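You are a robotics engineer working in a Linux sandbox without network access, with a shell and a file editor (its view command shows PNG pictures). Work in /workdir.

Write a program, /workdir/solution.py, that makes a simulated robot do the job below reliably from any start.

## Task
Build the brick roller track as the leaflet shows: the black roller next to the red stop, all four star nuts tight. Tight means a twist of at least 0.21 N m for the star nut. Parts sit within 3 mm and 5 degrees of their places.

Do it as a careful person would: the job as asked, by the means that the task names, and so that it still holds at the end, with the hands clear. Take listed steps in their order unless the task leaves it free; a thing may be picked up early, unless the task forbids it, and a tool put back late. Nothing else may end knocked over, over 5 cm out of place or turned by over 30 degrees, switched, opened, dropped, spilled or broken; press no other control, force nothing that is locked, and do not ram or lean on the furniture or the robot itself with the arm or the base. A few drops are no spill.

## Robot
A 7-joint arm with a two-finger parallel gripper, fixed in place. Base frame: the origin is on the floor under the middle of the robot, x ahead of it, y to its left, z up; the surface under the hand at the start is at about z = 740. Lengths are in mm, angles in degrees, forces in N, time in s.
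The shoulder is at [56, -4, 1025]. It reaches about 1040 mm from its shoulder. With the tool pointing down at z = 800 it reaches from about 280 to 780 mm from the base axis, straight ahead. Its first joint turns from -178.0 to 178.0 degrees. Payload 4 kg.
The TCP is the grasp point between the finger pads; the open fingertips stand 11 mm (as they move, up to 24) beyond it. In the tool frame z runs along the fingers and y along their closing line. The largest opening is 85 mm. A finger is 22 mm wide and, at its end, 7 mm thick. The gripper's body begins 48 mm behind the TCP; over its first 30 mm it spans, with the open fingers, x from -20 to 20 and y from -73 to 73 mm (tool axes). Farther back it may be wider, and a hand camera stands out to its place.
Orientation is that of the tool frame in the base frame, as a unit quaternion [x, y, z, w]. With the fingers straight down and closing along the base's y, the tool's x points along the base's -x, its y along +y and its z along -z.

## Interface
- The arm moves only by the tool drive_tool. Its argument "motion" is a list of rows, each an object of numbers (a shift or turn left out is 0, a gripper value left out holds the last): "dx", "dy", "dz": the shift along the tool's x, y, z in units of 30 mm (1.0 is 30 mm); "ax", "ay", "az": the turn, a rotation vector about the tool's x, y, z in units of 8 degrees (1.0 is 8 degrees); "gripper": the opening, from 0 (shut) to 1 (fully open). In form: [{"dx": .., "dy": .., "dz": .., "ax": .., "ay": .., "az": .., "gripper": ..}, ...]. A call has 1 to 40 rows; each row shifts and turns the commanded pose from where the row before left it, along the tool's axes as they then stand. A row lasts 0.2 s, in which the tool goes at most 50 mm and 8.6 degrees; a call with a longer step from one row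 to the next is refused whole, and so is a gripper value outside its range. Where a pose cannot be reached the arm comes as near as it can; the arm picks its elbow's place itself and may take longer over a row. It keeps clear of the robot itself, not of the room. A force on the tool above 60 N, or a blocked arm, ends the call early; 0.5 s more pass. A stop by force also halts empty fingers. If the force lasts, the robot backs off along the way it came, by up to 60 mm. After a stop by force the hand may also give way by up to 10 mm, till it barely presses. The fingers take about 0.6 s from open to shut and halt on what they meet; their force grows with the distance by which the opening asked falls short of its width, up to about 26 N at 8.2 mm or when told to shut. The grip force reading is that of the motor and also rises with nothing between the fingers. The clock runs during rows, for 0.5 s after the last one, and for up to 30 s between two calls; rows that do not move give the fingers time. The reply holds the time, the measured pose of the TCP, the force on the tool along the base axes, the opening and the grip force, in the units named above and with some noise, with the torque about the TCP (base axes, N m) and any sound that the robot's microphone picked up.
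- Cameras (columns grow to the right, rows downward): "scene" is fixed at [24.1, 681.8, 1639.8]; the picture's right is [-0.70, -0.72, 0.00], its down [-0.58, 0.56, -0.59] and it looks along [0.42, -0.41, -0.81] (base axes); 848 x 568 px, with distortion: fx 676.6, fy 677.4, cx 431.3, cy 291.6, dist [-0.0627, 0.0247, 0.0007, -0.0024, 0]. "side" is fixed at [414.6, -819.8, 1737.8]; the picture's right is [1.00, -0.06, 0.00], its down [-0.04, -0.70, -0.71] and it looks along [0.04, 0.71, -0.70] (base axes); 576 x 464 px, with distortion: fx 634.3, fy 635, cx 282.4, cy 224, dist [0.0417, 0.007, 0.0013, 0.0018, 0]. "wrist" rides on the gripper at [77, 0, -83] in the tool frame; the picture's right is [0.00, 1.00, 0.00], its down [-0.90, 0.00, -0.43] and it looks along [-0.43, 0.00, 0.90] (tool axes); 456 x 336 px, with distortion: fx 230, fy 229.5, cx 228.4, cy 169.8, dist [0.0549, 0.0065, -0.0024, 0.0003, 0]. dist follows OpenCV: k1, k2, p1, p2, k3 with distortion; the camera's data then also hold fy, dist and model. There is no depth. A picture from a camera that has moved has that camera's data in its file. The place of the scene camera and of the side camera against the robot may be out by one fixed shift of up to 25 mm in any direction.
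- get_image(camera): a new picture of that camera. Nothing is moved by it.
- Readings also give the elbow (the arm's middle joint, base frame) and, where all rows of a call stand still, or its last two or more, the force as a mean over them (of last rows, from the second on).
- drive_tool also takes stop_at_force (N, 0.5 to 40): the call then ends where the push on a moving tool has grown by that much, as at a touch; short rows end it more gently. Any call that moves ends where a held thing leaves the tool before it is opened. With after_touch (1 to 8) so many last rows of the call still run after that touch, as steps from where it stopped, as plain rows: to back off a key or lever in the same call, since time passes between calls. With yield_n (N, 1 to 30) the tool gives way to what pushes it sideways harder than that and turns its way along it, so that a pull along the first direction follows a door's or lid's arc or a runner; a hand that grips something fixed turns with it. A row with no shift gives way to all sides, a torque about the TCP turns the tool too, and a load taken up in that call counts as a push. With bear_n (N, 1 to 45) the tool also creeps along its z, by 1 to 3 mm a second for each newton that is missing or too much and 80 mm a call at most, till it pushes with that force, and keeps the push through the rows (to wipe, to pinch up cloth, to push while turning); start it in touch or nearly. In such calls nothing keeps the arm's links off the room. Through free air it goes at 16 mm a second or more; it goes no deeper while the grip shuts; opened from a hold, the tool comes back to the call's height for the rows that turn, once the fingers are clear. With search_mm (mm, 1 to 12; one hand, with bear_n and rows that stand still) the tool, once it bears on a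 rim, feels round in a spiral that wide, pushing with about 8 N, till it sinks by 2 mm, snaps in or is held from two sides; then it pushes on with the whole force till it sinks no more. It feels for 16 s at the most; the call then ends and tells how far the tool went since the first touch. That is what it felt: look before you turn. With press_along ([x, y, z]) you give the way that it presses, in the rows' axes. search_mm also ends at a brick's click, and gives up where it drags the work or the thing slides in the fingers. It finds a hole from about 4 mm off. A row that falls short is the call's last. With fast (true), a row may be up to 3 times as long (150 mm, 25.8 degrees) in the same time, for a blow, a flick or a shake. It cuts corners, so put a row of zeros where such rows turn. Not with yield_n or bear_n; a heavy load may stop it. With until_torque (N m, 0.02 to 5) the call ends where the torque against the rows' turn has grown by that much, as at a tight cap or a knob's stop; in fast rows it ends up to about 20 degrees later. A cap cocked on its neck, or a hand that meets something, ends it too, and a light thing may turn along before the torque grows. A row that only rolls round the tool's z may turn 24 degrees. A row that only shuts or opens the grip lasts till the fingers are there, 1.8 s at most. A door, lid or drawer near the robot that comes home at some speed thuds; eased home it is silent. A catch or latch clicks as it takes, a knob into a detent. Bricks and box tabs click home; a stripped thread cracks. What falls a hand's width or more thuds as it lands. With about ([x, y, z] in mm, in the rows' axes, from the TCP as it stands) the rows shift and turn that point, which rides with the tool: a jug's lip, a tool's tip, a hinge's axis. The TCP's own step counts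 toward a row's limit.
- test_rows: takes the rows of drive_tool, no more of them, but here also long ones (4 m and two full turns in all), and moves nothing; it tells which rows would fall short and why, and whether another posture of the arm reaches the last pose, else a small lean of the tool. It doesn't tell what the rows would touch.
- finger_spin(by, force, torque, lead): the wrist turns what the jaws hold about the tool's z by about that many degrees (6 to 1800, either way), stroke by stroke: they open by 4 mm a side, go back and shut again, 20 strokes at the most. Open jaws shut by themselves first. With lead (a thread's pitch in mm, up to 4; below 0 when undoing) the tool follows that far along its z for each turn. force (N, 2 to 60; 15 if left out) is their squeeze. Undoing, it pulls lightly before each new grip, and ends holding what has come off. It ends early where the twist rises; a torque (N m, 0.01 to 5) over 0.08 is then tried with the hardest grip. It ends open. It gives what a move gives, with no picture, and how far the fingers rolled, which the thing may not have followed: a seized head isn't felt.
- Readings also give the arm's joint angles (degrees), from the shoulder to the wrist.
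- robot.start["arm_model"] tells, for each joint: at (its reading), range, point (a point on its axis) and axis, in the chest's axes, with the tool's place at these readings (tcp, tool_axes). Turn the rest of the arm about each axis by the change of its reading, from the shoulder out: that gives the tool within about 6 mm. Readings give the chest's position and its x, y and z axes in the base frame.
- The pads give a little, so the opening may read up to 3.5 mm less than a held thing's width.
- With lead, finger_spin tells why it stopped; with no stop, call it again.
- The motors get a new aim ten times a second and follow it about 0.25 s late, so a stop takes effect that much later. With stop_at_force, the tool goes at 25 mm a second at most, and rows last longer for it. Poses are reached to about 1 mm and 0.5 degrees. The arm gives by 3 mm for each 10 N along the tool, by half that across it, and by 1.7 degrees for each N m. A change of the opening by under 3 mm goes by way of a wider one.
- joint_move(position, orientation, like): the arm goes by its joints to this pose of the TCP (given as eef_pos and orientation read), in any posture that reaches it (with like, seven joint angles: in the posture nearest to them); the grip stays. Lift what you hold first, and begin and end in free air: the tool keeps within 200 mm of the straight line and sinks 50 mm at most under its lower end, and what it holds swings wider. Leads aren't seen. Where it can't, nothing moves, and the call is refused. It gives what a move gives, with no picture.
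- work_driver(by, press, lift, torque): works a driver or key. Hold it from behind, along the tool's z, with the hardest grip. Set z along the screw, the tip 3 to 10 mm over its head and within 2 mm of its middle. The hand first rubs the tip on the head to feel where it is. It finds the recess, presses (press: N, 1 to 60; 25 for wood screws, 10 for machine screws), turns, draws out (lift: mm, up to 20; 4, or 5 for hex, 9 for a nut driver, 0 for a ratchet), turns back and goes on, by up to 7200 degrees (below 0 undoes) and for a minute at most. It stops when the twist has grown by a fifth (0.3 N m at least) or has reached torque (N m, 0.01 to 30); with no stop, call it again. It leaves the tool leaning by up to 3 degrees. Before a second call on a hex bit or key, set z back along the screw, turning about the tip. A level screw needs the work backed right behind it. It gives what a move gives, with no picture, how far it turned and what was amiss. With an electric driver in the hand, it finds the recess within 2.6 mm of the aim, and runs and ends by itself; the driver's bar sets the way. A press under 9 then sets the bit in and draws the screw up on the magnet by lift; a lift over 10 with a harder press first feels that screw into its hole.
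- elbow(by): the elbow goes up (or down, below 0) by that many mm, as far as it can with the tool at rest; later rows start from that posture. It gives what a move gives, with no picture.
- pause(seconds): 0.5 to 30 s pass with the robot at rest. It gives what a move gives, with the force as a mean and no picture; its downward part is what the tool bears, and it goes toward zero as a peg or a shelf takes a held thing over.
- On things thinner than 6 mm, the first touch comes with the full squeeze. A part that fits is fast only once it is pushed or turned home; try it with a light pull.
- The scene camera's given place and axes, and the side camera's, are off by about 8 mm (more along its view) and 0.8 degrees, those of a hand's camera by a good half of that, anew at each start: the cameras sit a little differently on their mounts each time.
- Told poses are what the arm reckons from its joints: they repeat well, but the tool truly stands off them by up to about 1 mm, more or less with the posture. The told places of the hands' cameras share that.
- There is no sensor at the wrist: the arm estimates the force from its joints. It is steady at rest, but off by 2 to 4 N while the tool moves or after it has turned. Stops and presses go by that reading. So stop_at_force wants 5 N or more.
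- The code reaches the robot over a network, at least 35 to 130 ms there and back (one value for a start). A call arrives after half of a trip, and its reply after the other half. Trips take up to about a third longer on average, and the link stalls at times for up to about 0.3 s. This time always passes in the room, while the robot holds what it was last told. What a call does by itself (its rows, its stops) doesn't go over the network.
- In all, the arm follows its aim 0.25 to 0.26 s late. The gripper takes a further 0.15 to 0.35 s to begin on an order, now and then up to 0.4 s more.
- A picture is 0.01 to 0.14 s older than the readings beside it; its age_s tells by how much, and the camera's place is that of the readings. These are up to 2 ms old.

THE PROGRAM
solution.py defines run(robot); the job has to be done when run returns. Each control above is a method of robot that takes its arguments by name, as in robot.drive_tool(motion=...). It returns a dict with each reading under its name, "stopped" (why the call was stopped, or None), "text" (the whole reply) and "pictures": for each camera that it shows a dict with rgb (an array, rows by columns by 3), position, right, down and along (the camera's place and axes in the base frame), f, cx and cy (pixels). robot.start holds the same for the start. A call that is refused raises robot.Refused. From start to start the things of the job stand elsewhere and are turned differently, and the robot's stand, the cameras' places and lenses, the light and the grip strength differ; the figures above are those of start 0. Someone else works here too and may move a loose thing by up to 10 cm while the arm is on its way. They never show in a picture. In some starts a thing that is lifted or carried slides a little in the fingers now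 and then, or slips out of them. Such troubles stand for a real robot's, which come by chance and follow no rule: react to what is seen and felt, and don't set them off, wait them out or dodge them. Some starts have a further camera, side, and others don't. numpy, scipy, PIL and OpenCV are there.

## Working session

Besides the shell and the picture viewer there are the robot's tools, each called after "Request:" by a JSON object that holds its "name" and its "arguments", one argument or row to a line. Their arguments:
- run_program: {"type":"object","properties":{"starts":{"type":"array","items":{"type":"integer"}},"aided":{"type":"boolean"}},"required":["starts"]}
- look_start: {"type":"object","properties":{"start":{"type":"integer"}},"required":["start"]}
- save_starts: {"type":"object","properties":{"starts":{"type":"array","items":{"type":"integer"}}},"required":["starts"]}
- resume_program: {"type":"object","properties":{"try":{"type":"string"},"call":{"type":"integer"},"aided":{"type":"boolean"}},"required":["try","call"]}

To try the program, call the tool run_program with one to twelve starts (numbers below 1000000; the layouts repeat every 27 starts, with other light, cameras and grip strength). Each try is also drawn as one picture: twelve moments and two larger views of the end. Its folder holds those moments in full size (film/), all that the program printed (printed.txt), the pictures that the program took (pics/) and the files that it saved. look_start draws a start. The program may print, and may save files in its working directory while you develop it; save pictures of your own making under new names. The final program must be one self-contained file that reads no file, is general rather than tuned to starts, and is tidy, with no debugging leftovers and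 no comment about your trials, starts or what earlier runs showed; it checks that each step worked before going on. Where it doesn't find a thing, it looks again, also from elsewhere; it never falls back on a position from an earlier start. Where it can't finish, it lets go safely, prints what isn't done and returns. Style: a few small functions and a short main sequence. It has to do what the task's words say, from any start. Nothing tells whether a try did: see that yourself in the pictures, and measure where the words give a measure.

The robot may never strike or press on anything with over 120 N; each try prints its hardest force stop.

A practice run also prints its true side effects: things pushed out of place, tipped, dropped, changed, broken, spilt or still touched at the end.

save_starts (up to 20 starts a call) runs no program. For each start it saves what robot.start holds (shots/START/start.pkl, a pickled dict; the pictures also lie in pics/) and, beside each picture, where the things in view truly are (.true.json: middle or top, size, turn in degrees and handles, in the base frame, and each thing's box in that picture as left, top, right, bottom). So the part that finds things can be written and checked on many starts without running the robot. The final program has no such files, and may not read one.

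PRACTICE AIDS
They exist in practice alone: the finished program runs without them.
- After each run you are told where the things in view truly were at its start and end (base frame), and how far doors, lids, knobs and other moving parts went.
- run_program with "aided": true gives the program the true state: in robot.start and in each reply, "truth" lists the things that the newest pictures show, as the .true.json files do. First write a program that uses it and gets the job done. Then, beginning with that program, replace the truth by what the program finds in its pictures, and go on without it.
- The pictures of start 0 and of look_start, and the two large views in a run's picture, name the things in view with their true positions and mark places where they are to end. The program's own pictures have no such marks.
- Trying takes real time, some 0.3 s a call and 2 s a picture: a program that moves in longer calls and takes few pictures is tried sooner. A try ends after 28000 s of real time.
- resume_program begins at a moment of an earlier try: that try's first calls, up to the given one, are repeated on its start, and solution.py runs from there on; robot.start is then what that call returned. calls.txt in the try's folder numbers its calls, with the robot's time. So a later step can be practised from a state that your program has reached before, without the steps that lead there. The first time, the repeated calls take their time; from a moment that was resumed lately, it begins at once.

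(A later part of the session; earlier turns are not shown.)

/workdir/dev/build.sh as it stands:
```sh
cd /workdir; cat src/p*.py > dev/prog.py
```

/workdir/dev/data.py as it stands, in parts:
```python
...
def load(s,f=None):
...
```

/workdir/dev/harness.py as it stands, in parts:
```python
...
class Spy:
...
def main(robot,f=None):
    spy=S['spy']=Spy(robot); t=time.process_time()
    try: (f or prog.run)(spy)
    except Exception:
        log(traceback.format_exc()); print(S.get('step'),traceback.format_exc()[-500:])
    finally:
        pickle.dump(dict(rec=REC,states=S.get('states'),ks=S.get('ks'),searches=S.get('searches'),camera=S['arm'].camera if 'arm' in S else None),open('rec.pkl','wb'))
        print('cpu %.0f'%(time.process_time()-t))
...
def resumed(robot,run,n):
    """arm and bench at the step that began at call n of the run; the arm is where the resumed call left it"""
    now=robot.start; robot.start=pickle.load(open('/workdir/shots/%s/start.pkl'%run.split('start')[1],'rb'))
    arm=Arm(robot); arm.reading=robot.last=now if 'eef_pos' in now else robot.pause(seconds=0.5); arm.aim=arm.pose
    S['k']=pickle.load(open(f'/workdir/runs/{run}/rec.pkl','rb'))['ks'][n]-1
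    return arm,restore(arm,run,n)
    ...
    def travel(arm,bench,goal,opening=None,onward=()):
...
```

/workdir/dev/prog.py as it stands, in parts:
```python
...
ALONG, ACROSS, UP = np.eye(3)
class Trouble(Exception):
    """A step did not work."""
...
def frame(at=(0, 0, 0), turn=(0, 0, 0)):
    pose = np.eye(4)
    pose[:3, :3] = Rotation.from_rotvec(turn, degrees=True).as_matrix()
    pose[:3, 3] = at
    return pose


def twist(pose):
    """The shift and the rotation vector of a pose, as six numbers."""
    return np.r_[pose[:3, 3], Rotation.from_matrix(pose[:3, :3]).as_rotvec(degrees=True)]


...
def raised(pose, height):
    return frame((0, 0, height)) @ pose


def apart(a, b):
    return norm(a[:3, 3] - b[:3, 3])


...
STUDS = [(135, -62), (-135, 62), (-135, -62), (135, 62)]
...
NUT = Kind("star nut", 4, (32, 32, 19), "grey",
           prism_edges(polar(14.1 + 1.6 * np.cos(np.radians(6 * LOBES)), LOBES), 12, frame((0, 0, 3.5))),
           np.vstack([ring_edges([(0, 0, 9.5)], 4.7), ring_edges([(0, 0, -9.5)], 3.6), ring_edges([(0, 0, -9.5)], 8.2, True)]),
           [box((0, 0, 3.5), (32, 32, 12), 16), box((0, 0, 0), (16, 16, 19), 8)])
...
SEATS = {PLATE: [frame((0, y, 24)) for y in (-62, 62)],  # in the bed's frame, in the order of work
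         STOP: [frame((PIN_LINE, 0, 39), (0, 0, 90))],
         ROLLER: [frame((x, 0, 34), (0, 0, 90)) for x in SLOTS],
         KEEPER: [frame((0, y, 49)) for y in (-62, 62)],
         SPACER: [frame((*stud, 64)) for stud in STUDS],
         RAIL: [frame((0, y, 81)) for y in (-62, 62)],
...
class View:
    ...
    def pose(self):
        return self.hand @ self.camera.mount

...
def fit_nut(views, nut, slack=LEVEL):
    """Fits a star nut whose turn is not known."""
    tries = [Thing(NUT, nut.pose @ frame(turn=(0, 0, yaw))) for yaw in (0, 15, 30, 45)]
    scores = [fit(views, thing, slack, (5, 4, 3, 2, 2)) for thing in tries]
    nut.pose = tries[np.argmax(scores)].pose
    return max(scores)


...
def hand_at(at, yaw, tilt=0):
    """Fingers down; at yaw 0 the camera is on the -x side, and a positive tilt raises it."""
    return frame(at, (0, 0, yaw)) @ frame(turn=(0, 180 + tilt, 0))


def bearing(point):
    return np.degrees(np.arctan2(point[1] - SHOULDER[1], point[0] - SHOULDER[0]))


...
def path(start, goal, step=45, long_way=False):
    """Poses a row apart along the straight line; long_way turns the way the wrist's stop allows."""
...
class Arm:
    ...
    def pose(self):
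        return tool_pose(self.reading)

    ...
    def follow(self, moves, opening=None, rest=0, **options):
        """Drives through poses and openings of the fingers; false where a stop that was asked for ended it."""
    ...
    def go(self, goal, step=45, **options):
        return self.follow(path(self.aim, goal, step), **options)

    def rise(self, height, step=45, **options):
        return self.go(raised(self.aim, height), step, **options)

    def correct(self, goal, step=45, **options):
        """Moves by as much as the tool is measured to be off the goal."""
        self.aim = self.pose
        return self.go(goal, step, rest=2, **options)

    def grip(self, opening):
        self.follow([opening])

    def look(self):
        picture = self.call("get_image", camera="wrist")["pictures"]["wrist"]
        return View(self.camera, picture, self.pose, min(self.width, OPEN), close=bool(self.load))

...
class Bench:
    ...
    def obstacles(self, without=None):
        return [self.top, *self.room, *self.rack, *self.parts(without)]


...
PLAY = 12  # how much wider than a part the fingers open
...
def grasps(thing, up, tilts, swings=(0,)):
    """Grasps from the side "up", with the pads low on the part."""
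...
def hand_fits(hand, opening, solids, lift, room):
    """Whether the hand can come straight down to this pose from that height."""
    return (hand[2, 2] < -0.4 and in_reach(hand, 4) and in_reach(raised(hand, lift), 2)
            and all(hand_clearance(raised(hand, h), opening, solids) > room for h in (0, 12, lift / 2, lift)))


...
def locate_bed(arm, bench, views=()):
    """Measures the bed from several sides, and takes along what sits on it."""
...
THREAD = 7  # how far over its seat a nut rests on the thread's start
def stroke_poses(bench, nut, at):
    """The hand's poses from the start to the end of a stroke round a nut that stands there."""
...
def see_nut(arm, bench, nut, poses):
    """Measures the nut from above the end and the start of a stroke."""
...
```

```bash
cd /workdir; cat > solution.py <<'E'
import sys; sys.path.insert(0,'/workdir/dev')
import harness
from harness import *
def f(robot):
    arm,b=resumed(robot,'043_start54',907)
    locate_bed(arm,b)
    for seat in SEATS[NUT]:
        seat=b.bed.pose@raised(seat,-THREAD)
        nut=min((p for p in b.seated if p.kind is NUT),key=lambda p:apart(p.pose,seat))
        see_nut(arm,b,nut,stroke_poses(b,nut,seat[:3,3]))
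        y0=twist(nut.pose)[5]; nut.pose[2,3]=seat[2,3]
        poses=stroke_poses(b,nut,nut.pose[:3,3])
        arm.correct(poses[0],15,stop_at_force=12)
        def tz():
            r=arm.reading
            return (np.array(r['ft_torque'])+np.cross((arm.pose[:3,3]-nut.pose[:3,3])/1000,r['wrist_force']))[2]
        out=[]
        for shut in (0,1):
            arm.aim=arm.pose; arm.follow([poses[0]],rest=2)
            if shut: arm.grip(0)
            row=[]
            for p in poses:
                arm.follow([p],rest=4); row.append((tz(),arm.width,arm.reading['grasp_force']))
            out.append(np.array(row))
            arm.follow([NUT.size[1]+PLAY,*poses[-2::-1]])
        see_nut(arm,b,nut,poses)
        print('tilt %.0f turned %.0f grip %.1f'%(np.degrees(np.arccos(-poses[0][2,2])),(twist(nut.pose)[5]-y0+30)%60-30,out[1][0,2]))
        print(' free',out[0][:,0]); print(' twist',out[1][:,0]-out[0][:,0].mean()); print(' w',out[1][:,1])
def run(robot): harness.main(robot,f)
E
```

```text
(no output)
```

Request:
{"name": "resume_program", "arguments": {
  "try": "043_start54",
  "call": 907
}}

```text
start 54: the program ran to its end; ended at 1940 s after 191 calls; force stops 0; side effects: none; picture: runs/046_start54/film.png
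truly, at the start (base frame, mm): track bed middle [578.0, 250.0, 791.0], turned -90.0 degrees; slotted side plate middle [518.0, 489.0, 760.0], turned -1.0 degrees; keeper bar middle [545.0, 537.0, 745.0], turned -2.0 degrees; guide rail middle [519.0, 590.0, 747.0], turned 0.0 degrees; slotted side plate middle [494.0, 35.0, 760.0], turned -2.0 degrees; keeper bar middle [491.0, -34.0, 745.0], turned -3.0 degrees; guide rail middle [541.0, -90.0, 747.0], turned -3.0 degrees; steel roller middle [405.0, 251.0, 759.0], turned -90.0 degrees; steel roller middle [405.0, 199.0, 759.0], turned -90.0 degrees; steel roller middle [405.0, 147.0, 759.0], turned -90.0 degrees; steel roller middle [405.0, 354.0, 759.0], turned -90.0 degrees; brake roller middle [405.0, 303.0, 759.0], turned -90.0 degrees; end stop middle [438.0, 91.0, 775.0], turned -101.0 degrees; spacer middle [719.0, 633.0, 750.0], turned -98.0 degrees; spacer middle [334.0, 89.0, 750.0], turned 170.0 degrees; spacer middle [435.0, 660.0, 750.0], turned 53.0 degrees
truly, at the end (base frame, mm): track bed middle [561.0, 249.0, 791.0], turned -90.0 degrees; slotted side plate middle [624.0, 249.0, 768.0], turned 90.0 degrees; keeper bar middle [623.0, 249.0, 793.0], turned 90.0 degrees; guide rail middle [499.0, 250.0, 825.0], turned 89.0 degrees; slotted side plate middle [499.0, 249.0, 768.0], turned 90.0 degrees; keeper bar middle [500.0, 250.0, 793.0], turned 90.0 degrees; guide rail middle [623.0, 249.0, 825.0], turned 90.0 degrees; steel roller middle [561.0, 249.0, 778.0], turned -91.0 degrees; steel roller middle [561.0, 197.0, 778.0], turned -90.0 degrees; steel roller middle [563.0, 353.0, 778.0], turned -90.0 degrees; steel roller middle [562.0, 301.0, 778.0], turned -90.0 degrees; brake roller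 middle [560.0, 145.0, 778.0], turned -90.0 degrees; end stop middle [561.0, 108.0, 783.0], turned -90.0 degrees; spacer middle [625.0, 383.0, 808.0], turned 177.0 degrees; spacer middle [499.0, 115.0, 808.0], turned 79.0 degrees; spacer middle [501.0, 384.0, 808.0], turned -33.0 degrees
tilt 10 turned -1 grip 19.6
 free [-0.09 -0.16 -0.05  0.06  0.04  0.05 -0.17 -0.03  0.05 -0.08 -0.05 -0.08 -0.05]
 twist [ 0.16  0.26  0.06  0.14 -0.02  0.31  0.22  0.06  0.02  0.11  0.08  0.2  -0.15]
 w [30.1 30.4 30.7 30.7 30.1 30.4 30.7 30.7 30.1 30.4 30.7 30.7 30.1]
tilt 10 turned -9 grip 19.7
 free [0.16 0.15 0.12 0.06 0.03 0.17 0.15 0.06 0.07 0.05 0.02 0.09 0.15]
 twist [-0.08  0.09  0.13  0.02  0.07  0.15  0.13  0.2   0.   -0.06  0.35  0.26  0.18]
 w [30.7 30.1 30.4 30.7 30.7 30.1 30.4 30.7 30.7 30.1 30.4 30.7 30.7]
tilt 10 turned -2 grip 19.1
 free [-0.03  0.02  0.04 -0.01 -0.02  0.05 -0.04  0.09  0.11  0.1   0.01 -0.01  0.03]
 twist [-0.16  0.02 -0.03 -0.04  0.1   0.03  0.11  0.29  0.13  0.21  0.06  0.35  0.36]
 w [30.7 30.7 30.1 30.4 30.7 30.7 30.1 30.4 30.7 30.7 30.1 30.4 30.7]
tilt 10 turned -1 grip 19.6
 free [ 0.1   0.07  0.01 -0.07 -0.05  0.05  0.1   0.13  0.1   0.07 -0.06 -0.12  0.03]
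 twist [-0.05  0.07 -0.16  0.13  0.06  0.09  0.05  0.02  0.08  0.1   0.05 -0.03  0.07]
 w [30.7 30.7 30.7 30.1 30.7 30.7 30.7 30.1 30.4 30.7 30.7 30.1 30.4]
cpu 2
```

```bash
cd /workdir; cat > solution.py <<'E'
import sys; sys.path.insert(0,'/workdir/dev')
import harness
from harness import *
def f(robot):
    arm,b=resumed(robot,'043_start54',907)
    locate_bed(arm,b)
    for i,seat in enumerate(SEATS[NUT]):
        seat=b.bed.pose@raised(seat,-THREAD)
        nut=min((p for p in b.seated if p.kind is NUT),key=lambda p:apart(p.pose,seat))
        see_nut(arm,b,nut,stroke_poses(b,nut,seat[:3,3]))
        nut.pose[2,3]=seat[2,3]
        poses=stroke_poses(b,nut,nut.pose[:3,3])
        arm.correct(poses[0],15,stop_at_force=12)
        def ang():
            fit_nut([arm.look()],nut,(1,1,0,0,0,10)); return round(twist(nut.pose)[5]%60,1)
        print('nut',i,ang())
        for shut in (0,1):
            row=[]
            for tq in (0.15,0.2,0.25,0.3,0.35,0.45):
                arm.aim=arm.pose; arm.follow([poses[0]],rest=2)
                if shut: arm.grip(0)
                done=arm.follow(poses[1:],until_torque=tq)
                k=int(np.argmin([norm(twist(inv(p)@arm.pose)[3:]) for p in poses]))
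                arm.follow([NUT.size[1]+PLAY,*poses[k::-1]],rest=1)
                row.append((tq,'-' if done else k)+((ang(),) if shut else ()))
            print('  shut' if shut else '  open',str(row).replace('np.float64',''))
        if STUDS[i][1]<0:
            at=nut.pose[:3,3].copy()
            arm.rise(30); arm.go(hand_at(at+(0,0,47),bearing(at)-190)); 
            for tq in (0.2,0.25,0.3,0.35,0.45):
                arm.correct(hand_at(at+(0,0,17),bearing(at)-190),15)
                arm.reading=r=robot.finger_spin(by=40,force=60,torque=tq); arm.aim=arm.pose
                print('  spin',tq,r['text'][r['text'].index('1.0]]')+5:].strip().replace('\n','; ')[:120])
            arm.rise(50)
            see_nut(arm,b,nut,poses); print('  after',round(twist(nut.pose)[5]%60,1))
        else: arm.rise(40)
def run(robot): harness.main(robot,f)
E
```

```text
(no output)
```

Request:
{"name": "resume_program", "arguments": {
  "try": "043_start54",
  "call": 907
}}

```text
start 54: the program ran to its end; ended at 2214 s after 279 calls; force stops 0; side effects: none; picture: runs/047_start54/film.png
truly, at the start (base frame, mm): track bed middle [578.0, 250.0, 791.0], turned -90.0 degrees; slotted side plate middle [518.0, 489.0, 760.0], turned -1.0 degrees; keeper bar middle [545.0, 537.0, 745.0], turned -2.0 degrees; guide rail middle [519.0, 590.0, 747.0], turned 0.0 degrees; slotted side plate middle [494.0, 35.0, 760.0], turned -2.0 degrees; keeper bar middle [491.0, -34.0, 745.0], turned -3.0 degrees; guide rail middle [541.0, -90.0, 747.0], turned -3.0 degrees; steel roller middle [405.0, 251.0, 759.0], turned -90.0 degrees; steel roller middle [405.0, 199.0, 759.0], turned -90.0 degrees; steel roller middle [405.0, 147.0, 759.0], turned -90.0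 degrees; steel roller middle [405.0, 354.0, 759.0], turned -90.0 degrees; brake roller middle [405.0, 303.0, 759.0], turned -90.0 degrees; end stop middle [438.0, 91.0, 775.0], turned -101.0 degrees; spacer middle [719.0, 633.0, 750.0], turned -98.0 degrees; spacer middle [334.0, 89.0, 750.0], turned 170.0 degrees; spacer middle [435.0, 660.0, 750.0], turned 53.0 degrees
truly, at the end (base frame, mm): track bed middle [561.0, 249.0, 791.0], turned -90.0 degrees; slotted side plate middle [624.0, 249.0, 768.0], turned 90.0 degrees; keeper bar middle [623.0, 249.0, 793.0], turned 90.0 degrees; guide rail middle [499.0, 250.0, 825.0], turned 89.0 degrees; slotted side plate middle [499.0, 249.0, 768.0], turned 90.0 degrees; keeper bar middle [500.0, 250.0, 793.0], turned 90.0 degrees; guide rail middle [623.0, 249.0, 825.0], turned 90.0 degrees; steel roller middle [561.0, 249.0, 778.0], turned -91.0 degrees; steel roller middle [561.0, 197.0, 778.0], turned -90.0 degrees; steel roller middle [563.0, 353.0, 778.0], turned -90.0 degrees; steel roller middle [562.0, 301.0, 778.0], turned -90.0 degrees; brake roller middle [560.0, 145.0, 778.0], turned -90.0 degrees; end stop middle [560.0, 108.0, 783.0], turned -90.0 degrees; spacer middle [625.0, 383.0, 808.0], turned 177.0 degrees; spacer middle [499.0, 115.0, 808.0], turned 79.0 degrees; spacer middle [623.0, 114.0, 808.0], turned 98.0 degrees
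nut 0 13.2
  open [(0.15, 10), (0.2, '-'), (0.25, '-'), (0.3, '-'), (0.35, '-'), (0.45, '-')]
  shut [(0.15, 0, (13.5)), (0.2, 0, (13.5)), (0.25, 0, (13.1)), (0.3, 1, (13.5)), (0.35, 9, (12.9)), (0.45, 9, (11.6))]
  spin 0.2 fingers rolled: 1.0; strokes: 2; stopped: the twist at the wrist rose to the torque asked for
  spin 0.25 fingers rolled: 2.0; strokes: 2; stopped: the twist at the wrist rose to the torque asked for
  spin 0.3 fingers rolled: 11.0; strokes: 2; stopped: the twist at the wrist rose to the torque asked for
  spin 0.35 fingers rolled: 40.0; strokes: 1
  spin 0.45 fingers rolled: 2.0; strokes: 2; stopped: the twist at the wrist rose to the torque asked for
  after 7.8
nut 1 53.3
  open [(0.15, 2), (0.2, '-'), (0.25, '-'), (0.3, '-'), (0.35, '-'), (0.45, '-')]
  shut [(0.15, 1, (49.8)), (0.2, 1, (1.4)), (0.25, 1, (44.6)), (0.3, 2, (52.6)), (0.35, 2, (50.0)), (0.45, '-', (51.3))]
nut 2 57.0
  open [(0.15, '-'), (0.2, 12), (0.25, 6), (0.3, '-'), (0.35, '-'), (0.45, '-')]
  shut [(0.15, 0, (53.9)), (0.2, 0, (55.3)), (0.25, 2, (55.7)), (0.3, 3, (51.9)), (0.35, 7, (50.4)), (0.45, '-', (52.8))]
  spin 0.2 fingers rolled: 0.0; strokes: 2; stopped: the twist at the wrist rose to the torque asked for
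  spin 0.25 fingers rolled: 1.0; strokes: 2; stopped: the twist at the wrist rose to the torque asked for
  spin 0.3 fingers rolled: 22.0; strokes: 2; stopped: the twist at the wrist rose to the torque asked for
  spin 0.35 fingers rolled: 40.0; strokes: 1
  spin 0.45 fingers rolled: 40.0; strokes: 1
  after 49.3
nut 3 50.8
  open [(0.15, '-'), (0.2, '-'), (0.25, '-'), (0.3, '-'), (0.35, '-'), (0.45, '-')]
  shut [(0.15, 0, (49.3)), (0.2, 0, (48.4)), (0.25, 3, (48.1)), (0.3, 7, (49.5)), (0.35, 1, (48.3)), (0.45, '-', (49.0))]
cpu 3
```

```bash
cd /workdir/dev; cat > t38.py <<'E'
import re,numpy as np
G={54:14.1,55:24.8,56:30.3,57:33.5,58:24.4,59:18.6,60:28.5,61:24.8,62:35.4,63:23.4,48:17.8}
for s in sorted(G,key=G.get):
    d='/workdir/runs/%s_start%d'%('039' if s<54 else '043',s)
    L=open(d+'/log.txt').read().split('STEP'); out=[]
    for t in L:
        if 'tightening' not in t.split('\n')[0]: continue
        A=[(int(m[1]),float(m[2]),int(m[3])) for m in re.finditer(r'nut q[\d.]+ (\d) \[[^\]]*?([\d.]+) *\] (\d+)',t)]
        n=len(re.findall(r'#\d+ 14 t.*? w(?:3[01]|29)\.\d',t))
        a=[x[2] for x in A]
        out.append('%d:%2d'%(n,(a[0]-a[-1])%60)+str([int((x-y)%60) for x,y in zip(a[-5:-1],a[-4:])]).replace(' ',''))
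    print(s,G[s],'  '.join(out))
E
python3 t38.py
```

```text
54 14.1 26:36[31,29,0,1]  26:28[36,33,8,46]  26:37[30,48,2,59]  26:38[29,36,1,59]
48 17.8 26:37[30,34,0,1]  22: 8[0,0,0]  26:37[30,32,9,59]  26:42[28,38,0,0]
59 18.6 26:45[31,38,0,0]  26:43[25,48,56,59]  26:44[34,43,1,1]  26:46[31,38,0,0]
63 23.4 25: 0[30,30,56,0]  26:47[26,31,9,0]  25:52[30,29,56,1]  25:45[27,33,50,0]
58 24.4 26:44[29,48,0,1]  23:35[37,24,0,34]  25:59[33,27,59,59]  26:44[30,46,0,59]
55 24.8 26:48[27,42,0,0]  20:58[0,0,0]  26:54[35,44,1,0]  26:45[28,45,1,0]
61 24.8 26:44[29,38,0,1]  25:51[36,20,53,57]  25:46[30,20,59,0]  26:53[30,48,0,0]
60 28.5 26:50[30,44,0,1]  25:56[42,30,56,55]  25:52[31,26,0,1]  26:49[30,37,2,2]
56 30.3 26:55[29,50,2,0]  22:57[0,0,0]  25:54[34,27,52,0]  25:54[31,27,53,58]
57 33.5 25:58[29,30,56,59]  25:57[29,35,50,59]  25:59[22,38,3,53]  25:55[31,29,56,58]
62 35.4 26:55[30,49,1,1]  25:56[38,32,56,51]  25:54[29,29,0,2]  26:59[29,50,59,2]
```

```bash
cd /workdir/runs; for r in 043_start55 043_start56 039_start48 043_start58; do echo == $r; awk '/^STEP.*tightening star nut 2/{f=1} /^STEP.*measuring the bed after star nut 2/{f=0} f' $r/log.txt | awk '/nut q/{print; next} / 14 t/{n++; s=s" "$(NF-8)} END{print n" strokes"}' | cut -c1-100; done; echo; awk '/^STEP.* star nut 2/{f=1} /^STEP.*measuring the bed after star nut 2/{f=0} f' 043_start56/log.txt | grep -E " 14 t|off|SF|stop_at" | sed -e 's/j\[.*//' -e 's/,//g' | cut -c1-100
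```

```text
== 043_start55
    nut q0.54 2 [765.1 302.1 847.9] 52
    nut q0.48 1 [765.6 301.3 841.5] 24
    nut q0.51 1 [765.6 301.7 841.5] 31
    nut q0.55 2 [765.2 302.3 842.4] 54
22 strokes
== 043_start56
    nut q0.47 2 [661.7 333.8 848.7] 27
    nut q0.54 1 [661.9 333.1 841.5] 30
    nut q0.53 1 [661.8 333.1 841.5] 32
    nut q0.50 2 [661.8 333.9 841.7] 30
24 strokes
== 039_start48
    nut q0.52 2 [611.5 336.2 849.8] 11
    nut q0.72 1 [611.3 335.  841.5] 36
    nut q0.53 1 [611.9 335.2 841.5] 34
    nut q0.62 2 [611.7 336.  843.5] 3
24 strokes
== 043_start58
    nut q0.44 2 [661.6 276.1 849.2] 30
    nut q0.53 1 [661.4 275.3 841.5] 53
    nut q0.54 1 [661.9 275.4 841.5] 29
    nut q0.49 1 [661.9 275.6 841.5] 29
    nut q0.55 2 [661.6 276.2 841.7] 55
25 strokes

  #541 4 t787 [738.4 531.1 770.3] F[1.3 -0.5 0.1] T[-0.1 0.05 0.16] w43.9 
  #550 5 t797 [658.3 340.1 869.5] F[0.2 1.5 4.0] T[-0.01 0.2 -0.01] w30.9 
    off [[-0.3 0.1 0.1] [-0.3 0.1 0.1]] defl [-0.3 -0.1  1.1]
  #552 3 t798 [658.3 340.1 869.5] F[-0.1 0.1 8.1] T[-0.09 0.29 -0.03] w30.9 
    off [[-0.4 0.1 0.1] [-0.4 0.1 0.1]] defl [-0.3 -0.1  4.2]
  #560 14 t808 [661.0 331.4 901.2] F[-0.3 -3.2 -2.1] T[0.54 0.12 0.04] w43.5 
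  #562 5 t810 [661.0 332.0 867.0] F[-1.1 0.0 1.2] T[-0.05 -0.29 -0.02] w43.5 
  #563 14 t814 [659.2 335.0 868.1] F[-1.8 3.2 -0.7] T[-0.25 0.05 0.11] w29.9 
  #565 14 t822 [659.8 334.6 866.7] F[-0.5 1.9 0.0] T[-0.25 0.0 0.14] w29.9 
  #567 14 t830 [659.2 335.0 867.3] F[-1.4 3.6 1.1] T[-0.12 0.14 0.03] w29.9 
  #569 14 t837 [659.8 334.6 866.3] F[1.1 0.1 0.3] T[-0.16 -0.13 -0.06] w29.9 
  #571 14 t844 [659.2 334.8 865.3] F[3.1 2.6 -0.3] T[-0.24 0.19 -0.16] w29.9 
  #573 14 t852 [659.5 334.7 865.7] F[-1.7 0.6 -0.2] T[-0.05 -0.04 0.02] w29.9 
  #575 14 t860 [659.7 334.8 866.1] F[1.4 1.0 0.6] T[-0.08 0.2 -0.18] w29.9 
  #577 14 t868 [659.3 334.8 866.1] F[4.4 2.6 1.4] T[-0.15 0.5 -0.13] w29.9 
  #579 14 t875 [659.5 334.8 864.9] F[-0.7 0.8 1.1] T[-0.25 -0.18 -0.09] w29.9 
  #581 14 t883 [658.6 335.1 864.8] F[-1.4 2.4 0.1] T[-0.08 -0.03 -0.09] w29.9 
  #583 14 t890 [660.2 334.8 864.0] F[2.1 -0.4 0.3] T[-0.17 -0.01 -0.09] w29.9 
  #585 14 t897 [660.0 334.7 864.4] F[2.8 -0.6 1.4] T[-0.1 0.07 0.01] w29.9 
  #587 14 t904 [659.8 334.6 863.9] F[4.1 2.1 0.8] T[0.07 -0.09 -0.06] w29.9 
  #589 14 t912 [659.0 334.8 864.4] F[-1.2 2.3 3.5] T[-0.31 0.0 -0.09] w29.9 
  #591 14 t920 [659.1 334.8 863.9] F[-0.7 2.3 1.4] T[-0.14 0.08 0.11] w29.9 
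  #593 14 t927 [659.4 334.9 862.6] F[0.7 0.8 0.4] T[0.13 -0.04 0.03] w29.9 
  #595 14 t934 [659.0 335.0 863.4] F[0.7 0.1 0.4] T[-0.11 0.09 0.09] w29.9 
  #597 14 t942 [659.1 334.8 861.0] F[0.8 1.2 0.4] T[0.07 0.16 -0.13] w29.9 
  #599 14 t949 [659.0 334.9 861.4] F[1.0 1.6 0.5] T[-0.22 0.05 -0.02] w29.9 
  #601 14 t956 [659.1 334.9 861.8] F[3.5 3.1 0.4] T[-0.34 0.3 -0.02] w29.9 
  #603 14 t964 [659.3 334.9 861.5] F[4.3 2.0 0.5] T[-0.13 0.25 0.11] w29.9 
  #606 14 t972 [660.2 334.7 861.3] F[3.4 -0.6 0.7] T[-0.23 0.14 -0.01] w29.9 
  #613 14 t982 [661.4 331.3 900.6] F[0.3 1.2 1.1] T[-0.18 -0.03 -0.04] w43.9 
```

```bash
cd /workdir/dev; cat > t39.py <<'E'
import pickle,numpy as np,cv2
out=[]
for run in ('043_start56','043_start55'):
    D=pickle.load(open(f'/workdir/runs/{run}/rec.pkl','rb'))
    for step in ('tightening star nut 2','tightening star nut 1'):
        R=[r for r in D['rec'] if r['step']==step]
        out.append(cv2.resize(R[-3]['pic']['rgb'][90:330,108:348],None,fx=1.6,fy=1.6))
cv2.imwrite('a.png',np.hstack(out)[...,::-1])
E
python3 t39.py; cd /workdir; cat > solution.py <<'E'
import sys; sys.path.insert(0,'/workdir/dev')
import harness
from harness import *
def f(robot):
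    arm,b=resumed(robot,'043_start54',907)
    locate_bed(arm,b)
    for i,seat in enumerate(SEATS[NUT]):
        seat=b.bed.pose@raised(seat,-THREAD)
        nut=min((p for p in b.seated if p.kind is NUT),key=lambda p:apart(p.pose,seat))
        see_nut(arm,b,nut,stroke_poses(b,nut,seat[:3,3]))
        nut.pose[2,3]=seat[2,3]
        poses=stroke_poses(b,nut,nut.pose[:3,3])
        arm.correct(poses[0],15,stop_at_force=12)
        def ang():
            fit_nut([arm.look()],nut,(1,1,0,0,0,10)); return round(float(twist(nut.pose)[5]%60),1)
        print('nut',i,ang())
        for mode in ('slow','slow','slow','slow','fast','fast','fast','fast','slow'):
            arm.aim=arm.pose; arm.follow([poses[0],0]); w=[arm.width]
            if mode=='slow':
                arm.follow(poses[1:-2]); w.append(arm.width); arm.follow(poses[-2:]); w.append(arm.width)
            else:
                arm.follow(poses[3::3],fast=True); w.append(arm.width)
            s=arm.reading['text'].count('sound')
            arm.follow([NUT.size[1]+PLAY,*poses[-2::-1]],rest=1)
            print('  ',mode,w,ang(),s or '')
        arm.rise(40)
def run(robot): harness.main(robot,f)
E
```

```text
(no output)
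```

View /workdir/dev/a.png

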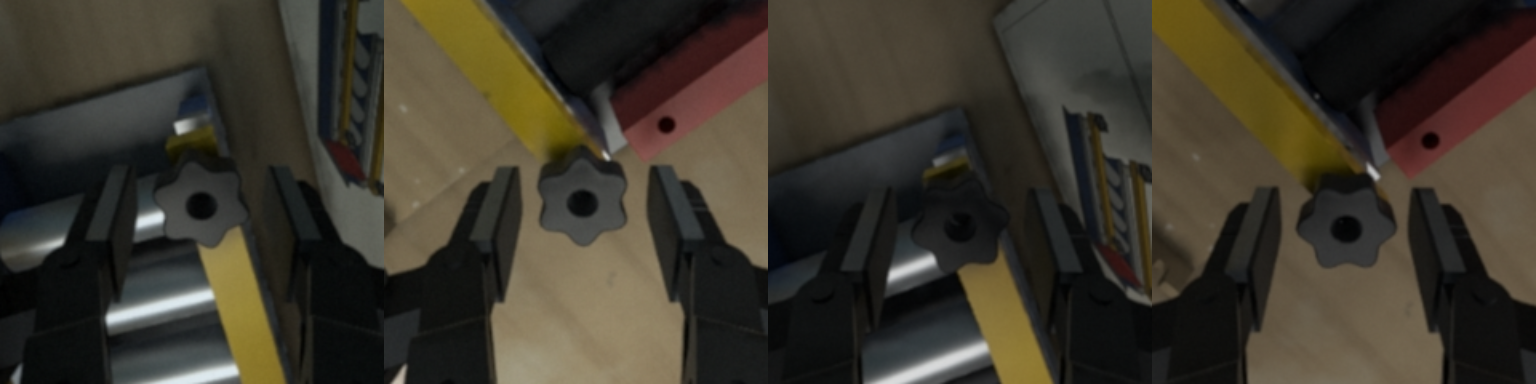

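Request:
{"name": "resume_program", "arguments": {
  "try": "043_start54",
  "call": 907
}}

```text
start 54: the program ran to its end; ended at 2025 s after 215 calls; force stops 0; side effects: none; picture: runs/048_start54/film.png
truly, at the start (base frame, mm): track bed middle [578.0, 250.0, 791.0], turned -90.0 degrees; slotted side plate middle [518.0, 489.0, 760.0], turned -1.0 degrees; keeper bar middle [545.0, 537.0, 745.0], turned -2.0 degrees; guide rail middle [519.0, 590.0, 747.0], turned 0.0 degrees; slotted side plate middle [494.0, 35.0, 760.0], turned -2.0 degrees; keeper bar middle [491.0, -34.0, 745.0], turned -3.0 degrees; guide rail middle [541.0, -90.0, 747.0], turned -3.0 degrees; steel roller middle [405.0, 251.0, 759.0], turned -90.0 degrees; steel roller middle [405.0, 199.0, 759.0], turned -90.0 degrees; steel roller middle [405.0, 147.0, 759.0], turned -90.0 degrees; steel roller middle [405.0, 354.0, 759.0], turned -90.0 degrees; brake roller middle [405.0, 303.0, 759.0], turned -90.0 degrees; end stop middle [438.0, 91.0, 775.0], turned -101.0 degrees; spacer middle [719.0, 633.0, 750.0], turned -98.0 degrees; spacer middle [334.0, 89.0, 750.0], turned 170.0 degrees; spacer middle [435.0, 660.0, 750.0], turned 53.0 degrees
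truly, at the end (base frame, mm): track bed middle [561.0, 249.0, 791.0], turned -90.0 degrees; slotted side plate middle [624.0, 249.0, 768.0], turned 90.0 degrees; keeper bar middle [623.0, 249.0, 793.0], turned 90.0 degrees; guide rail middle [499.0, 250.0, 825.0], turned 89.0 degrees; slotted side plate middle [499.0, 249.0, 768.0], turned 90.0 degrees; keeper bar middle [500.0, 250.0, 793.0], turned 90.0 degrees; guide rail middle [623.0, 249.0, 825.0], turned 90.0 degrees; steel roller middle [561.0, 249.0, 778.0], turned -91.0 degrees; steel roller middle [561.0, 197.0, 778.0], turned -90.0 degrees; steel roller middle [563.0, 353.0, 778.0], turned -90.0 degrees; steel roller middle [562.0, 301.0, 778.0], turned -90.0 degrees; brake roller middle [560.0, 145.0, 778.0], turned -90.0 degrees; end stop middle [560.0, 108.0, 783.0], turned -90.0 degrees; spacer middle [625.0, 383.0, 808.0], turned 177.0 degrees; spacer middle [499.0, 115.0, 808.0], turned 79.0 degrees; spacer middle [623.0, 114.0, 808.0], turned 98.0 degrees
nut 0 12.4
   slow [30.1, 30.7, 30.1] 12.9 
   slow [30.1, 30.7, 30.4] 11.8 
   slow [30.4, 30.7, 30.4] 10.7 
   slow [30.4, 30.7, 30.4] 10.2 
   fast [30.4, 30.4] 9.5 
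   fast [30.4, 30.4] 9.2 
   fast [30.4, 30.4] 9.2 
   fast [30.4, 30.7] 8.0 
   slow [30.7, 30.7, 30.7] 7.7 
nut 1 50.0
   slow [30.7, 30.4, 30.7] 49.7 
   slow [30.7, 30.4, 30.7] 50.2 
   slow [30.7, 30.4, 30.7] 48.6 
   slow [30.7, 30.1, 30.7] 45.4 
   fast [30.7, 30.7] 45.5 
   fast [30.7, 30.7] 45.8 
   fast [30.7, 30.7] 44.5 
   fast [30.7, 30.7] 46.4 
   slow [30.7, 30.1, 30.7] 45.5 
nut 2 54.9
   slow [30.7, 30.1, 30.7] 50.4 
   slow [30.7, 30.1, 30.7] 51.2 
   slow [30.7, 30.4, 30.7] 54.1 
   slow [30.7, 30.4, 30.7] 52.6 
   fast [30.7, 30.7] 51.3 
   fast [30.7, 30.7] 52.1 
   fast [30.7, 30.7] 50.7 
   fast [30.7, 30.7] 48.7 
   slow [30.7, 30.7, 30.4] 43.6 
nut 3 48.7
   slow [30.7, 30.7, 30.7] 48.9 
   slow [30.7, 30.7, 30.4] 48.8 
   slow [30.7, 30.7, 30.4] 48.4 
   slow [30.4, 30.7, 30.4] 47.8 
   fast [30.4, 30.4] 47.5 
   fast [30.4, 30.4] 45.9 
   fast [30.4, 30.4] 46.7 
   fast [30.4, 30.4] 45.9 
   slow [30.4, 30.7, 30.4] 44.7 
cpu 3
```

Request:
{"name": "save_starts", "arguments": {
  "starts": [62]
}}

```text
shots/62: start.pkl, pics/000_scene.true.json, pics/000_wrist.true.json, pics/000_side.true.json
```

```bash
cd /workdir; cat > solution.py <<'E'
import sys; sys.path.insert(0,'/workdir/dev')
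import harness
from harness import *
def f(robot):
    arm,b=resumed(robot,'043_start62',959)
    locate_bed(arm,b)
    for i,seat in enumerate(SEATS[NUT]):
        if i in (1,2): continue
        seat=b.bed.pose@raised(seat,-THREAD)
        nut=min((p for p in b.seated if p.kind is NUT),key=lambda p:apart(p.pose,seat))
        see_nut(arm,b,nut,stroke_poses(b,nut,seat[:3,3]))
        nut.pose[2,3]=seat[2,3]
        poses=stroke_poses(b,nut,nut.pose[:3,3])
        arm.correct(poses[0],15,stop_at_force=12)
        W=NUT.size[1]+PLAY
        def ang():
            fit_nut([arm.look()],nut,(1,1,0,0,0,10)); return round(float(twist(nut.pose)[5]%60),1)
        def tail(): return arm.reading['text'][arm.reading['text'].index('1.0]]')+5:].strip().replace('\n','; ')[:60]
        def feel(grip=0):
            arm.aim=arm.pose; arm.follow([poses[0],grip,*poses[1:-3]]); w=[arm.width]; t=tail()
            for p in poses[-3:]: arm.follow([p]); w.append(arm.width); t+=tail()
            g=arm.reading['grasp_force']
            arm.follow([W,*poses[-2::-1]],rest=1); return '%.1f'%np.ptp(w),ang(),t
        print('nut',i,ang())
        arm.follow(poses[1:]); 
        for k in range(3): arm.follow([0,*poses[-2::-1]]); arm.follow([W,*poses[1:]])
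        arm.follow(poses[-2::-1],rest=1); print(' loosened',ang())
        print(' light',[feel(29.5)[:2] for k in range(5)])
        fine=[p for a,c in zip(poses,poses[1:]) for p in path(a,c,0.4)+[]]
        row=[]
        for tq in (0.2,0.3,0.4,0.5,0.6):
            arm.aim=arm.pose; arm.follow([poses[0],0])
            fine=[frame(nut.pose[:3,3],(0,0,-a))@frame(-nut.pose[:3,3])@poses[0] for a in np.arange(1,40)]
            done=arm.follow(fine,until_torque=tq)
            k=int(np.argmin([norm(twist(inv(p)@arm.pose)[3:]) for p in fine]))
            arm.follow([W,*fine[k::-6],poses[0]],rest=1); row.append((tq,'-' if done else k,ang()))
        print(' ramp',row)
        print(' slip',' '.join('%s:%s%s'%feel() for k in range(22)))
        arm.rise(40)
def run(robot): harness.main(robot,f)
E
```

```text
(no output)
```

Request:
{"name": "resume_program", "arguments": {
  "try": "043_start62",
  "call": 959
}}

```text
start 62: the program ran to its end; ended at 1858 s after 51 calls; force stops 0; side effects: track nut is still touched; picture: runs/050_start62/film.png
truly, at the start (base frame, mm): track bed middle [570.0, 179.0, 791.0], turned -91.0 degrees; slotted side plate middle [504.0, 423.0, 760.0], turned -2.0 degrees; keeper bar middle [503.0, 684.0, 745.0], turned 173.0 degrees; guide rail middle [498.0, 525.0, 747.0], turned 0.0 degrees; slotted side plate middle [481.0, -36.0, 760.0], turned 0.0 degrees; keeper bar middle [499.0, -83.0, 745.0], turned -3.0 degrees; guide rail middle [585.0, -130.0, 747.0], turned 1.0 degrees; steel roller middle [405.0, 201.0, 759.0], turned -90.0 degrees; steel roller middle [405.0, 149.0, 759.0], turned -90.0 degrees; steel roller middle [405.0, 97.0, 759.0], turned -90.0 degrees; steel roller middle [405.0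, 303.0, 759.0], turned -90.0 degrees; brake roller middle [405.0, 253.0, 759.0], turned -90.0 degrees; end stop middle [407.0, 41.0, 775.0], turned -98.0 degrees; spacer middle [550.0, 483.0, 750.0], turned -58.0 degrees; spacer middle [334.0, 9.0, 750.0], turned -83.0 degrees; spacer middle [403.0, 486.0, 750.0], turned 49.0 degrees
truly, at the end (base frame, mm): track bed middle [550.0, 179.0, 791.0], turned -91.0 degrees; slotted side plate middle [612.0, 178.0, 768.0], turned 89.0 degrees; keeper bar middle [611.0, 178.0, 793.0], turned -91.0 degrees; guide rail middle [611.0, 177.0, 825.0], turned 89.0 degrees; slotted side plate middle [487.0, 180.0, 768.0], turned 89.0 degrees; keeper bar middle [488.0, 180.0, 793.0], turned 89.0 degrees; guide rail middle [488.0, 180.0, 825.0], turned 89.0 degrees; steel roller middle [550.0, 180.0, 778.0], turned -91.0 degrees; steel roller middle [549.0, 127.0, 778.0], turned -90.0 degrees; steel roller middle [551.0, 283.0, 778.0], turned -91.0 degrees; steel roller middle [550.0, 231.0, 778.0], turned -91.0 degrees; brake roller middle [548.0, 74.0, 778.0], turned -91.0 degrees; end stop middle [548.0, 37.0, 783.0], turned -91.0 degrees; spacer middle [613.0, 313.0, 808.0], turned -176.0 degrees; spacer middle [487.0, 44.0, 808.0], turned -13.0 degrees; spacer middle [489.0, 315.0, 808.0], turned -45.0 degrees
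nut 0 14.1
 loosened 34.1
None  in f
    print(' light',[feel(29.5)[:2] for k in range(5)])
                    ~~~~^^^^^^
  File "solution.py", line 20, in feel
    arm.aim=arm.pose; arm.follow([poses[0],grip,*poses[1:-3]]); w=[arm.width]; t=tail()
                      ~~~~~~~~~~^^^^^^^^^^^^^^^^^^^^^^^^^^^^^^
  File "/workdir/dev/prog.py", line 753, in follow
    raise Trouble(stopped or "the arm fell short of its way")
prog.Trouble: stopped in row 9: the held thing left the tool; the commanded pose is now the measured one

cpu 1
```

```bash
cd /workdir/dev; cat > ../src/p6_nuts.py <<'E'

# ------------------------------------------------------------------ the star nuts

PITCH = 1.25
STROKE = 90
THREAD = 7  # how far over its seat a nut rests on the thread's start
TIGHT = 0.25  # N m, a little over the twist that is asked for
SLIPS = 8  # each stroke on which the fingers slip draws a nut a little tighter


def stroke_poses(bench, nut, at):
    """The hand's poses from the start to the end of a stroke round a nut that stands there."""
    others = bench.obstacles(nut)
    for tilt, aside in product(range(10, 51, 5), (0, 15, -15)):
        hand = grasps(nut, UP, [tilt])[0].hand
        first = bearing(at) + aside + STROKE / 2 - np.degrees(np.arctan2(hand[1, 0], hand[0, 0]))
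        poses = [frame(at, (0, 0, first - angle)) @ hand for angle in np.linspace(0, STROKE, 13)]
        if all(hand_fits(pose, NUT.size[1] + PLAY, others, 40, 2) for pose in poses[::3]):
            return poses
    raise Trouble("the hand cannot turn a nut on its stud")


def stroke(arm, poses, halts=0, **options):
    """Turns the nut through the poses with the hardest grip, halting in so many of the last, and swings back open.

    Returns the opening of the fingers at the halts and at the end; none if a stop cut the stroke short.
    """
    arm.aim = arm.pose
    arm.follow([poses[0], 0])
    legs = [poses[1:len(poses) - halts]] + [[pose] for pose in poses[len(poses) - halts:]]
    openings = [arm.width for leg in legs if arm.follow(leg, **options)]
    if abs(arm.width - NUT.size[1]) > 4:
        raise Trouble("the star nut is not between the fingers")
    reached = np.argmin([norm(twist(inv(pose) @ arm.aim)[3:]) for pose in poses])
    arm.follow([NUT.size[1] + PLAY, *poses[reached::-1]])
    return openings


def run_down(arm, poses, height):
    """Turns the nut down its thread from this height over its seat."""
    sinking = np.linspace(0, PITCH * STROKE / 360, len(poses))
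    for top in np.arange(height, 0, -sinking[-1]):
        stroke(arm, [raised(pose, max(0, top - sunk)) for pose, sunk in zip(poses, sinking)])


def draw_tight(arm, poses):
    """Turns on till the fingers slip, which makes their opening rise and fall, and then measures the twist."""
    slips = 0
    for _ in range(SLIPS + 25):
        slips += np.ptp(stroke(arm, poses, halts=3)) > 0.45
        if slips >= SLIPS and not stroke(arm, poses, until_torque=TIGHT):
            return
    raise Trouble("the star nut does not come tight")


def see_nut(arm, bench, nut, poses):
    """Measures the nut from above the end and the start of a stroke."""
    views = []
    for turn in (poses[::-1], poses):
        travel(arm, bench, raised(turn[0], 40), NUT.size[1] + PLAY, turn)
        views.append(arm.look())
    if fit_nut(views, nut, (3, 3, 4, 0, 0, 10)) < 0.3:
        raise Trouble("the star nut is not on its stud")


def tighten(arm, bench, seat):
    """Tightens the nut over this seat, and checks that it is down on the rail."""
    seat = bench.bed.pose @ seat
    nut = min((part for part in bench.seated if part.kind is NUT), key=lambda part: apart(part.pose, seat))
    see_nut(arm, bench, nut, stroke_poses(bench, nut, seat[:3, 3]))
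    height = np.clip(nut.pose[2, 3] - seat[2, 3], 0, THREAD)
    nut.pose[2, 3] = seat[2, 3]
    poses = stroke_poses(bench, nut, nut.pose[:3, 3])
    if not arm.correct(raised(poses[0], height), 15, stop_at_force=12):
        raise Trouble("the fingers met something over the star nut")
    run_down(arm, poses, height)
    draw_tight(arm, poses)
    see_nut(arm, bench, nut, poses)
    if nut.pose[2, 3] - seat[2, 3] > 3:
        raise Trouble("the star nut sticks before it is down")
E
sh build.sh; cd /workdir; cat > solution.py <<'E'
import sys; sys.path.insert(0,'/workdir/dev')
import harness
from harness import *
def f(robot):
    arm,b=resumed(robot,'043_start62',959)
    locate_bed(arm,b)
    for i,seat0 in enumerate(SEATS[NUT]):
        if i in (1,2): continue
        seat=b.bed.pose@raised(seat0,-THREAD)
        nut=min((p for p in b.seated if p.kind is NUT),key=lambda p:apart(p.pose,seat))
        see_nut(arm,b,nut,stroke_poses(b,nut,seat[:3,3]))
        nut.pose[2,3]=seat[2,3]
        poses=stroke_poses(b,nut,nut.pose[:3,3])
        arm.correct(poses[0],15,stop_at_force=12)
        W=NUT.size[1]+PLAY
        def ang():
            fit_nut([arm.look()],nut,(1,1,0,0,0,10)); return round(float(twist(nut.pose)[5]%60),1)
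        print('nut',i,ang())
        arm.follow(poses[1:]); 
        for k in range(3): arm.follow([0,*poses[-2::-1]]); arm.follow([W,*poses[1:]])
        arm.follow(poses[-2::-1],rest=1); print(' loosened',ang())
        if i==0:
            fine=[frame(nut.pose[:3,3],(0,0,-a))@frame(-nut.pose[:3,3])@poses[0] for a in np.arange(0,78,2)]
            row=[]
            for tq in (0.25,)*5+(0.3,0.3,0.4,0.4,0.5,0.5,0.6):
                row.append((tq,len(stroke(arm,fine,until_torque=tq)),ang()))
            print(' ramp',row)
            print(' slip',' '.join('%.1f:%s'%(np.ptp(stroke(arm,poses,3)),ang()) for k in range(24)))
            arm.rise(40)
        else:
            st=prog.stroke
            def spy(*a,**k):
                r=st(*a,**k); print(r,end=''); return r
            prog.stroke=spy
            tighten(arm,b,raised(seat0,-THREAD)); print('\n',twist(nut.pose)[5]%60)
R=harness.Spy.__getattr__
def ga(s,name):
    g=R(s,name)
    def h(**k):
        r=g(**k)
        if 'text' in r and any(w in r['text'].lower() for w in('sound','crack','heard')): print('SOUND',r['text'][-100:])
        return r
    return h
harness.Spy.__getattr__=ga
def run(robot): harness.main(robot,f)
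E
```

```text
(no output)
```

Request:
{"name": "resume_program", "arguments": {
  "try": "043_start62",
  "call": 959
}}

```text
start 62: the program ran to its end; ended at 2382 s after 339 calls; force stops 0; side effects: none; picture: runs/051_start62/film.png
truly, at the start (base frame, mm): track bed middle [570.0, 179.0, 791.0], turned -91.0 degrees; slotted side plate middle [504.0, 423.0, 760.0], turned -2.0 degrees; keeper bar middle [503.0, 684.0, 745.0], turned 173.0 degrees; guide rail middle [498.0, 525.0, 747.0], turned 0.0 degrees; slotted side plate middle [481.0, -36.0, 760.0], turned 0.0 degrees; keeper bar middle [499.0, -83.0, 745.0], turned -3.0 degrees; guide rail middle [585.0, -130.0, 747.0], turned 1.0 degrees; steel roller middle [405.0, 201.0, 759.0], turned -90.0 degrees; steel roller middle [405.0, 149.0, 759.0], turned -90.0 degrees; steel roller middle [405.0, 97.0, 759.0], turned -90.0 degrees; steel roller middle [405.0, 303.0, 759.0], turned -90.0 degrees; brake roller middle [405.0, 253.0, 759.0], turned -90.0 degrees; end stop middle [407.0, 41.0, 775.0], turned -98.0 degrees; spacer middle [550.0, 483.0, 750.0], turned -58.0 degrees; spacer middle [334.0, 9.0, 750.0], turned -83.0 degrees; spacer middle [403.0, 486.0, 750.0], turned 49.0 degrees
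truly, at the end (base frame, mm): track bed middle [549.0, 179.0, 791.0], turned -91.0 degrees; slotted side plate middle [612.0, 178.0, 768.0], turned 89.0 degrees; keeper bar middle [611.0, 178.0, 793.0], turned -91.0 degrees; guide rail middle [611.0, 177.0, 825.0], turned 89.0 degrees; slotted side plate middle [487.0, 180.0, 768.0], turned 89.0 degrees; keeper bar middle [487.0, 180.0, 793.0], turned 89.0 degrees; guide rail middle [488.0, 180.0, 825.0], turned 89.0 degrees; steel roller middle [549.0, 180.0, 778.0], turned -91.0 degrees; steel roller middle [548.0, 127.0, 778.0], turned -90.0 degrees; steel roller middle [551.0, 283.0, 778.0], turned -91.0 degrees; steel roller middle [550.0, 231.0, 778.0], turned -91.0 degrees; brake roller middle [548.0, 74.0, 778.0], turned -91.0 degrees; end stop middle [548.0, 37.0, 783.0], turned -91.0 degrees; spacer middle [613.0, 313.0, 808.0], turned -176.0 degrees; spacer middle [486.0, 44.0, 808.0], turned -14.0 degrees; spacer middle [489.0, 315.0, 808.0], turned -45.0 degrees
nut 0 14.3
 loosened 34.3
 ramp [(0.25, 0, 0.2), (0.25, 1, 45.1), (0.25, 1, 26.4), (0.25, 0, 18.3), (0.25, 0, 34.0), (0.3, 0, 32.2), (0.3, 0, 32.5), (0.4, 0, 28.3), (0.4, 0, 30.1), (0.5, 0, 18.6), (0.5, 0, 16.8), (0.6, 0, 17.7)]
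 slip 1.1:13.1 1.1:11.7 0.8:11.0 1.1:10.1 1.1:9.1 1.1:8.0 1.1:7.5 1.1:6.8 1.1:5.6 1.1:5.0 1.1:4.3 0.8:3.6 0.8:3.2 1.1:2.0 1.1:1.6 1.1:1.4 1.1:0.1 1.1:0.2 1.1:59.1 1.1:58.9 1.1:57.9 1.1:58.0 1.1:57.2 1.1:57.1
nut 3 15.4
 loosened 32.6
[29.9][29.9][31.0][31.0, 30.2, 29.9, 31.0][31.0, 30.2, 29.9, 31.0][31.0, 30.2, 29.9, 31.0][31.0, 31.0, 29.9, 30.2][31.0, 31.0, 29.9, 30.2][31.0, 31.0, 29.9, 30.2][31.0, 31.0, 29.9, 30.2][31.0, 31.0, 29.9, 30.2][]
 9.33013718926663
cpu 4
```

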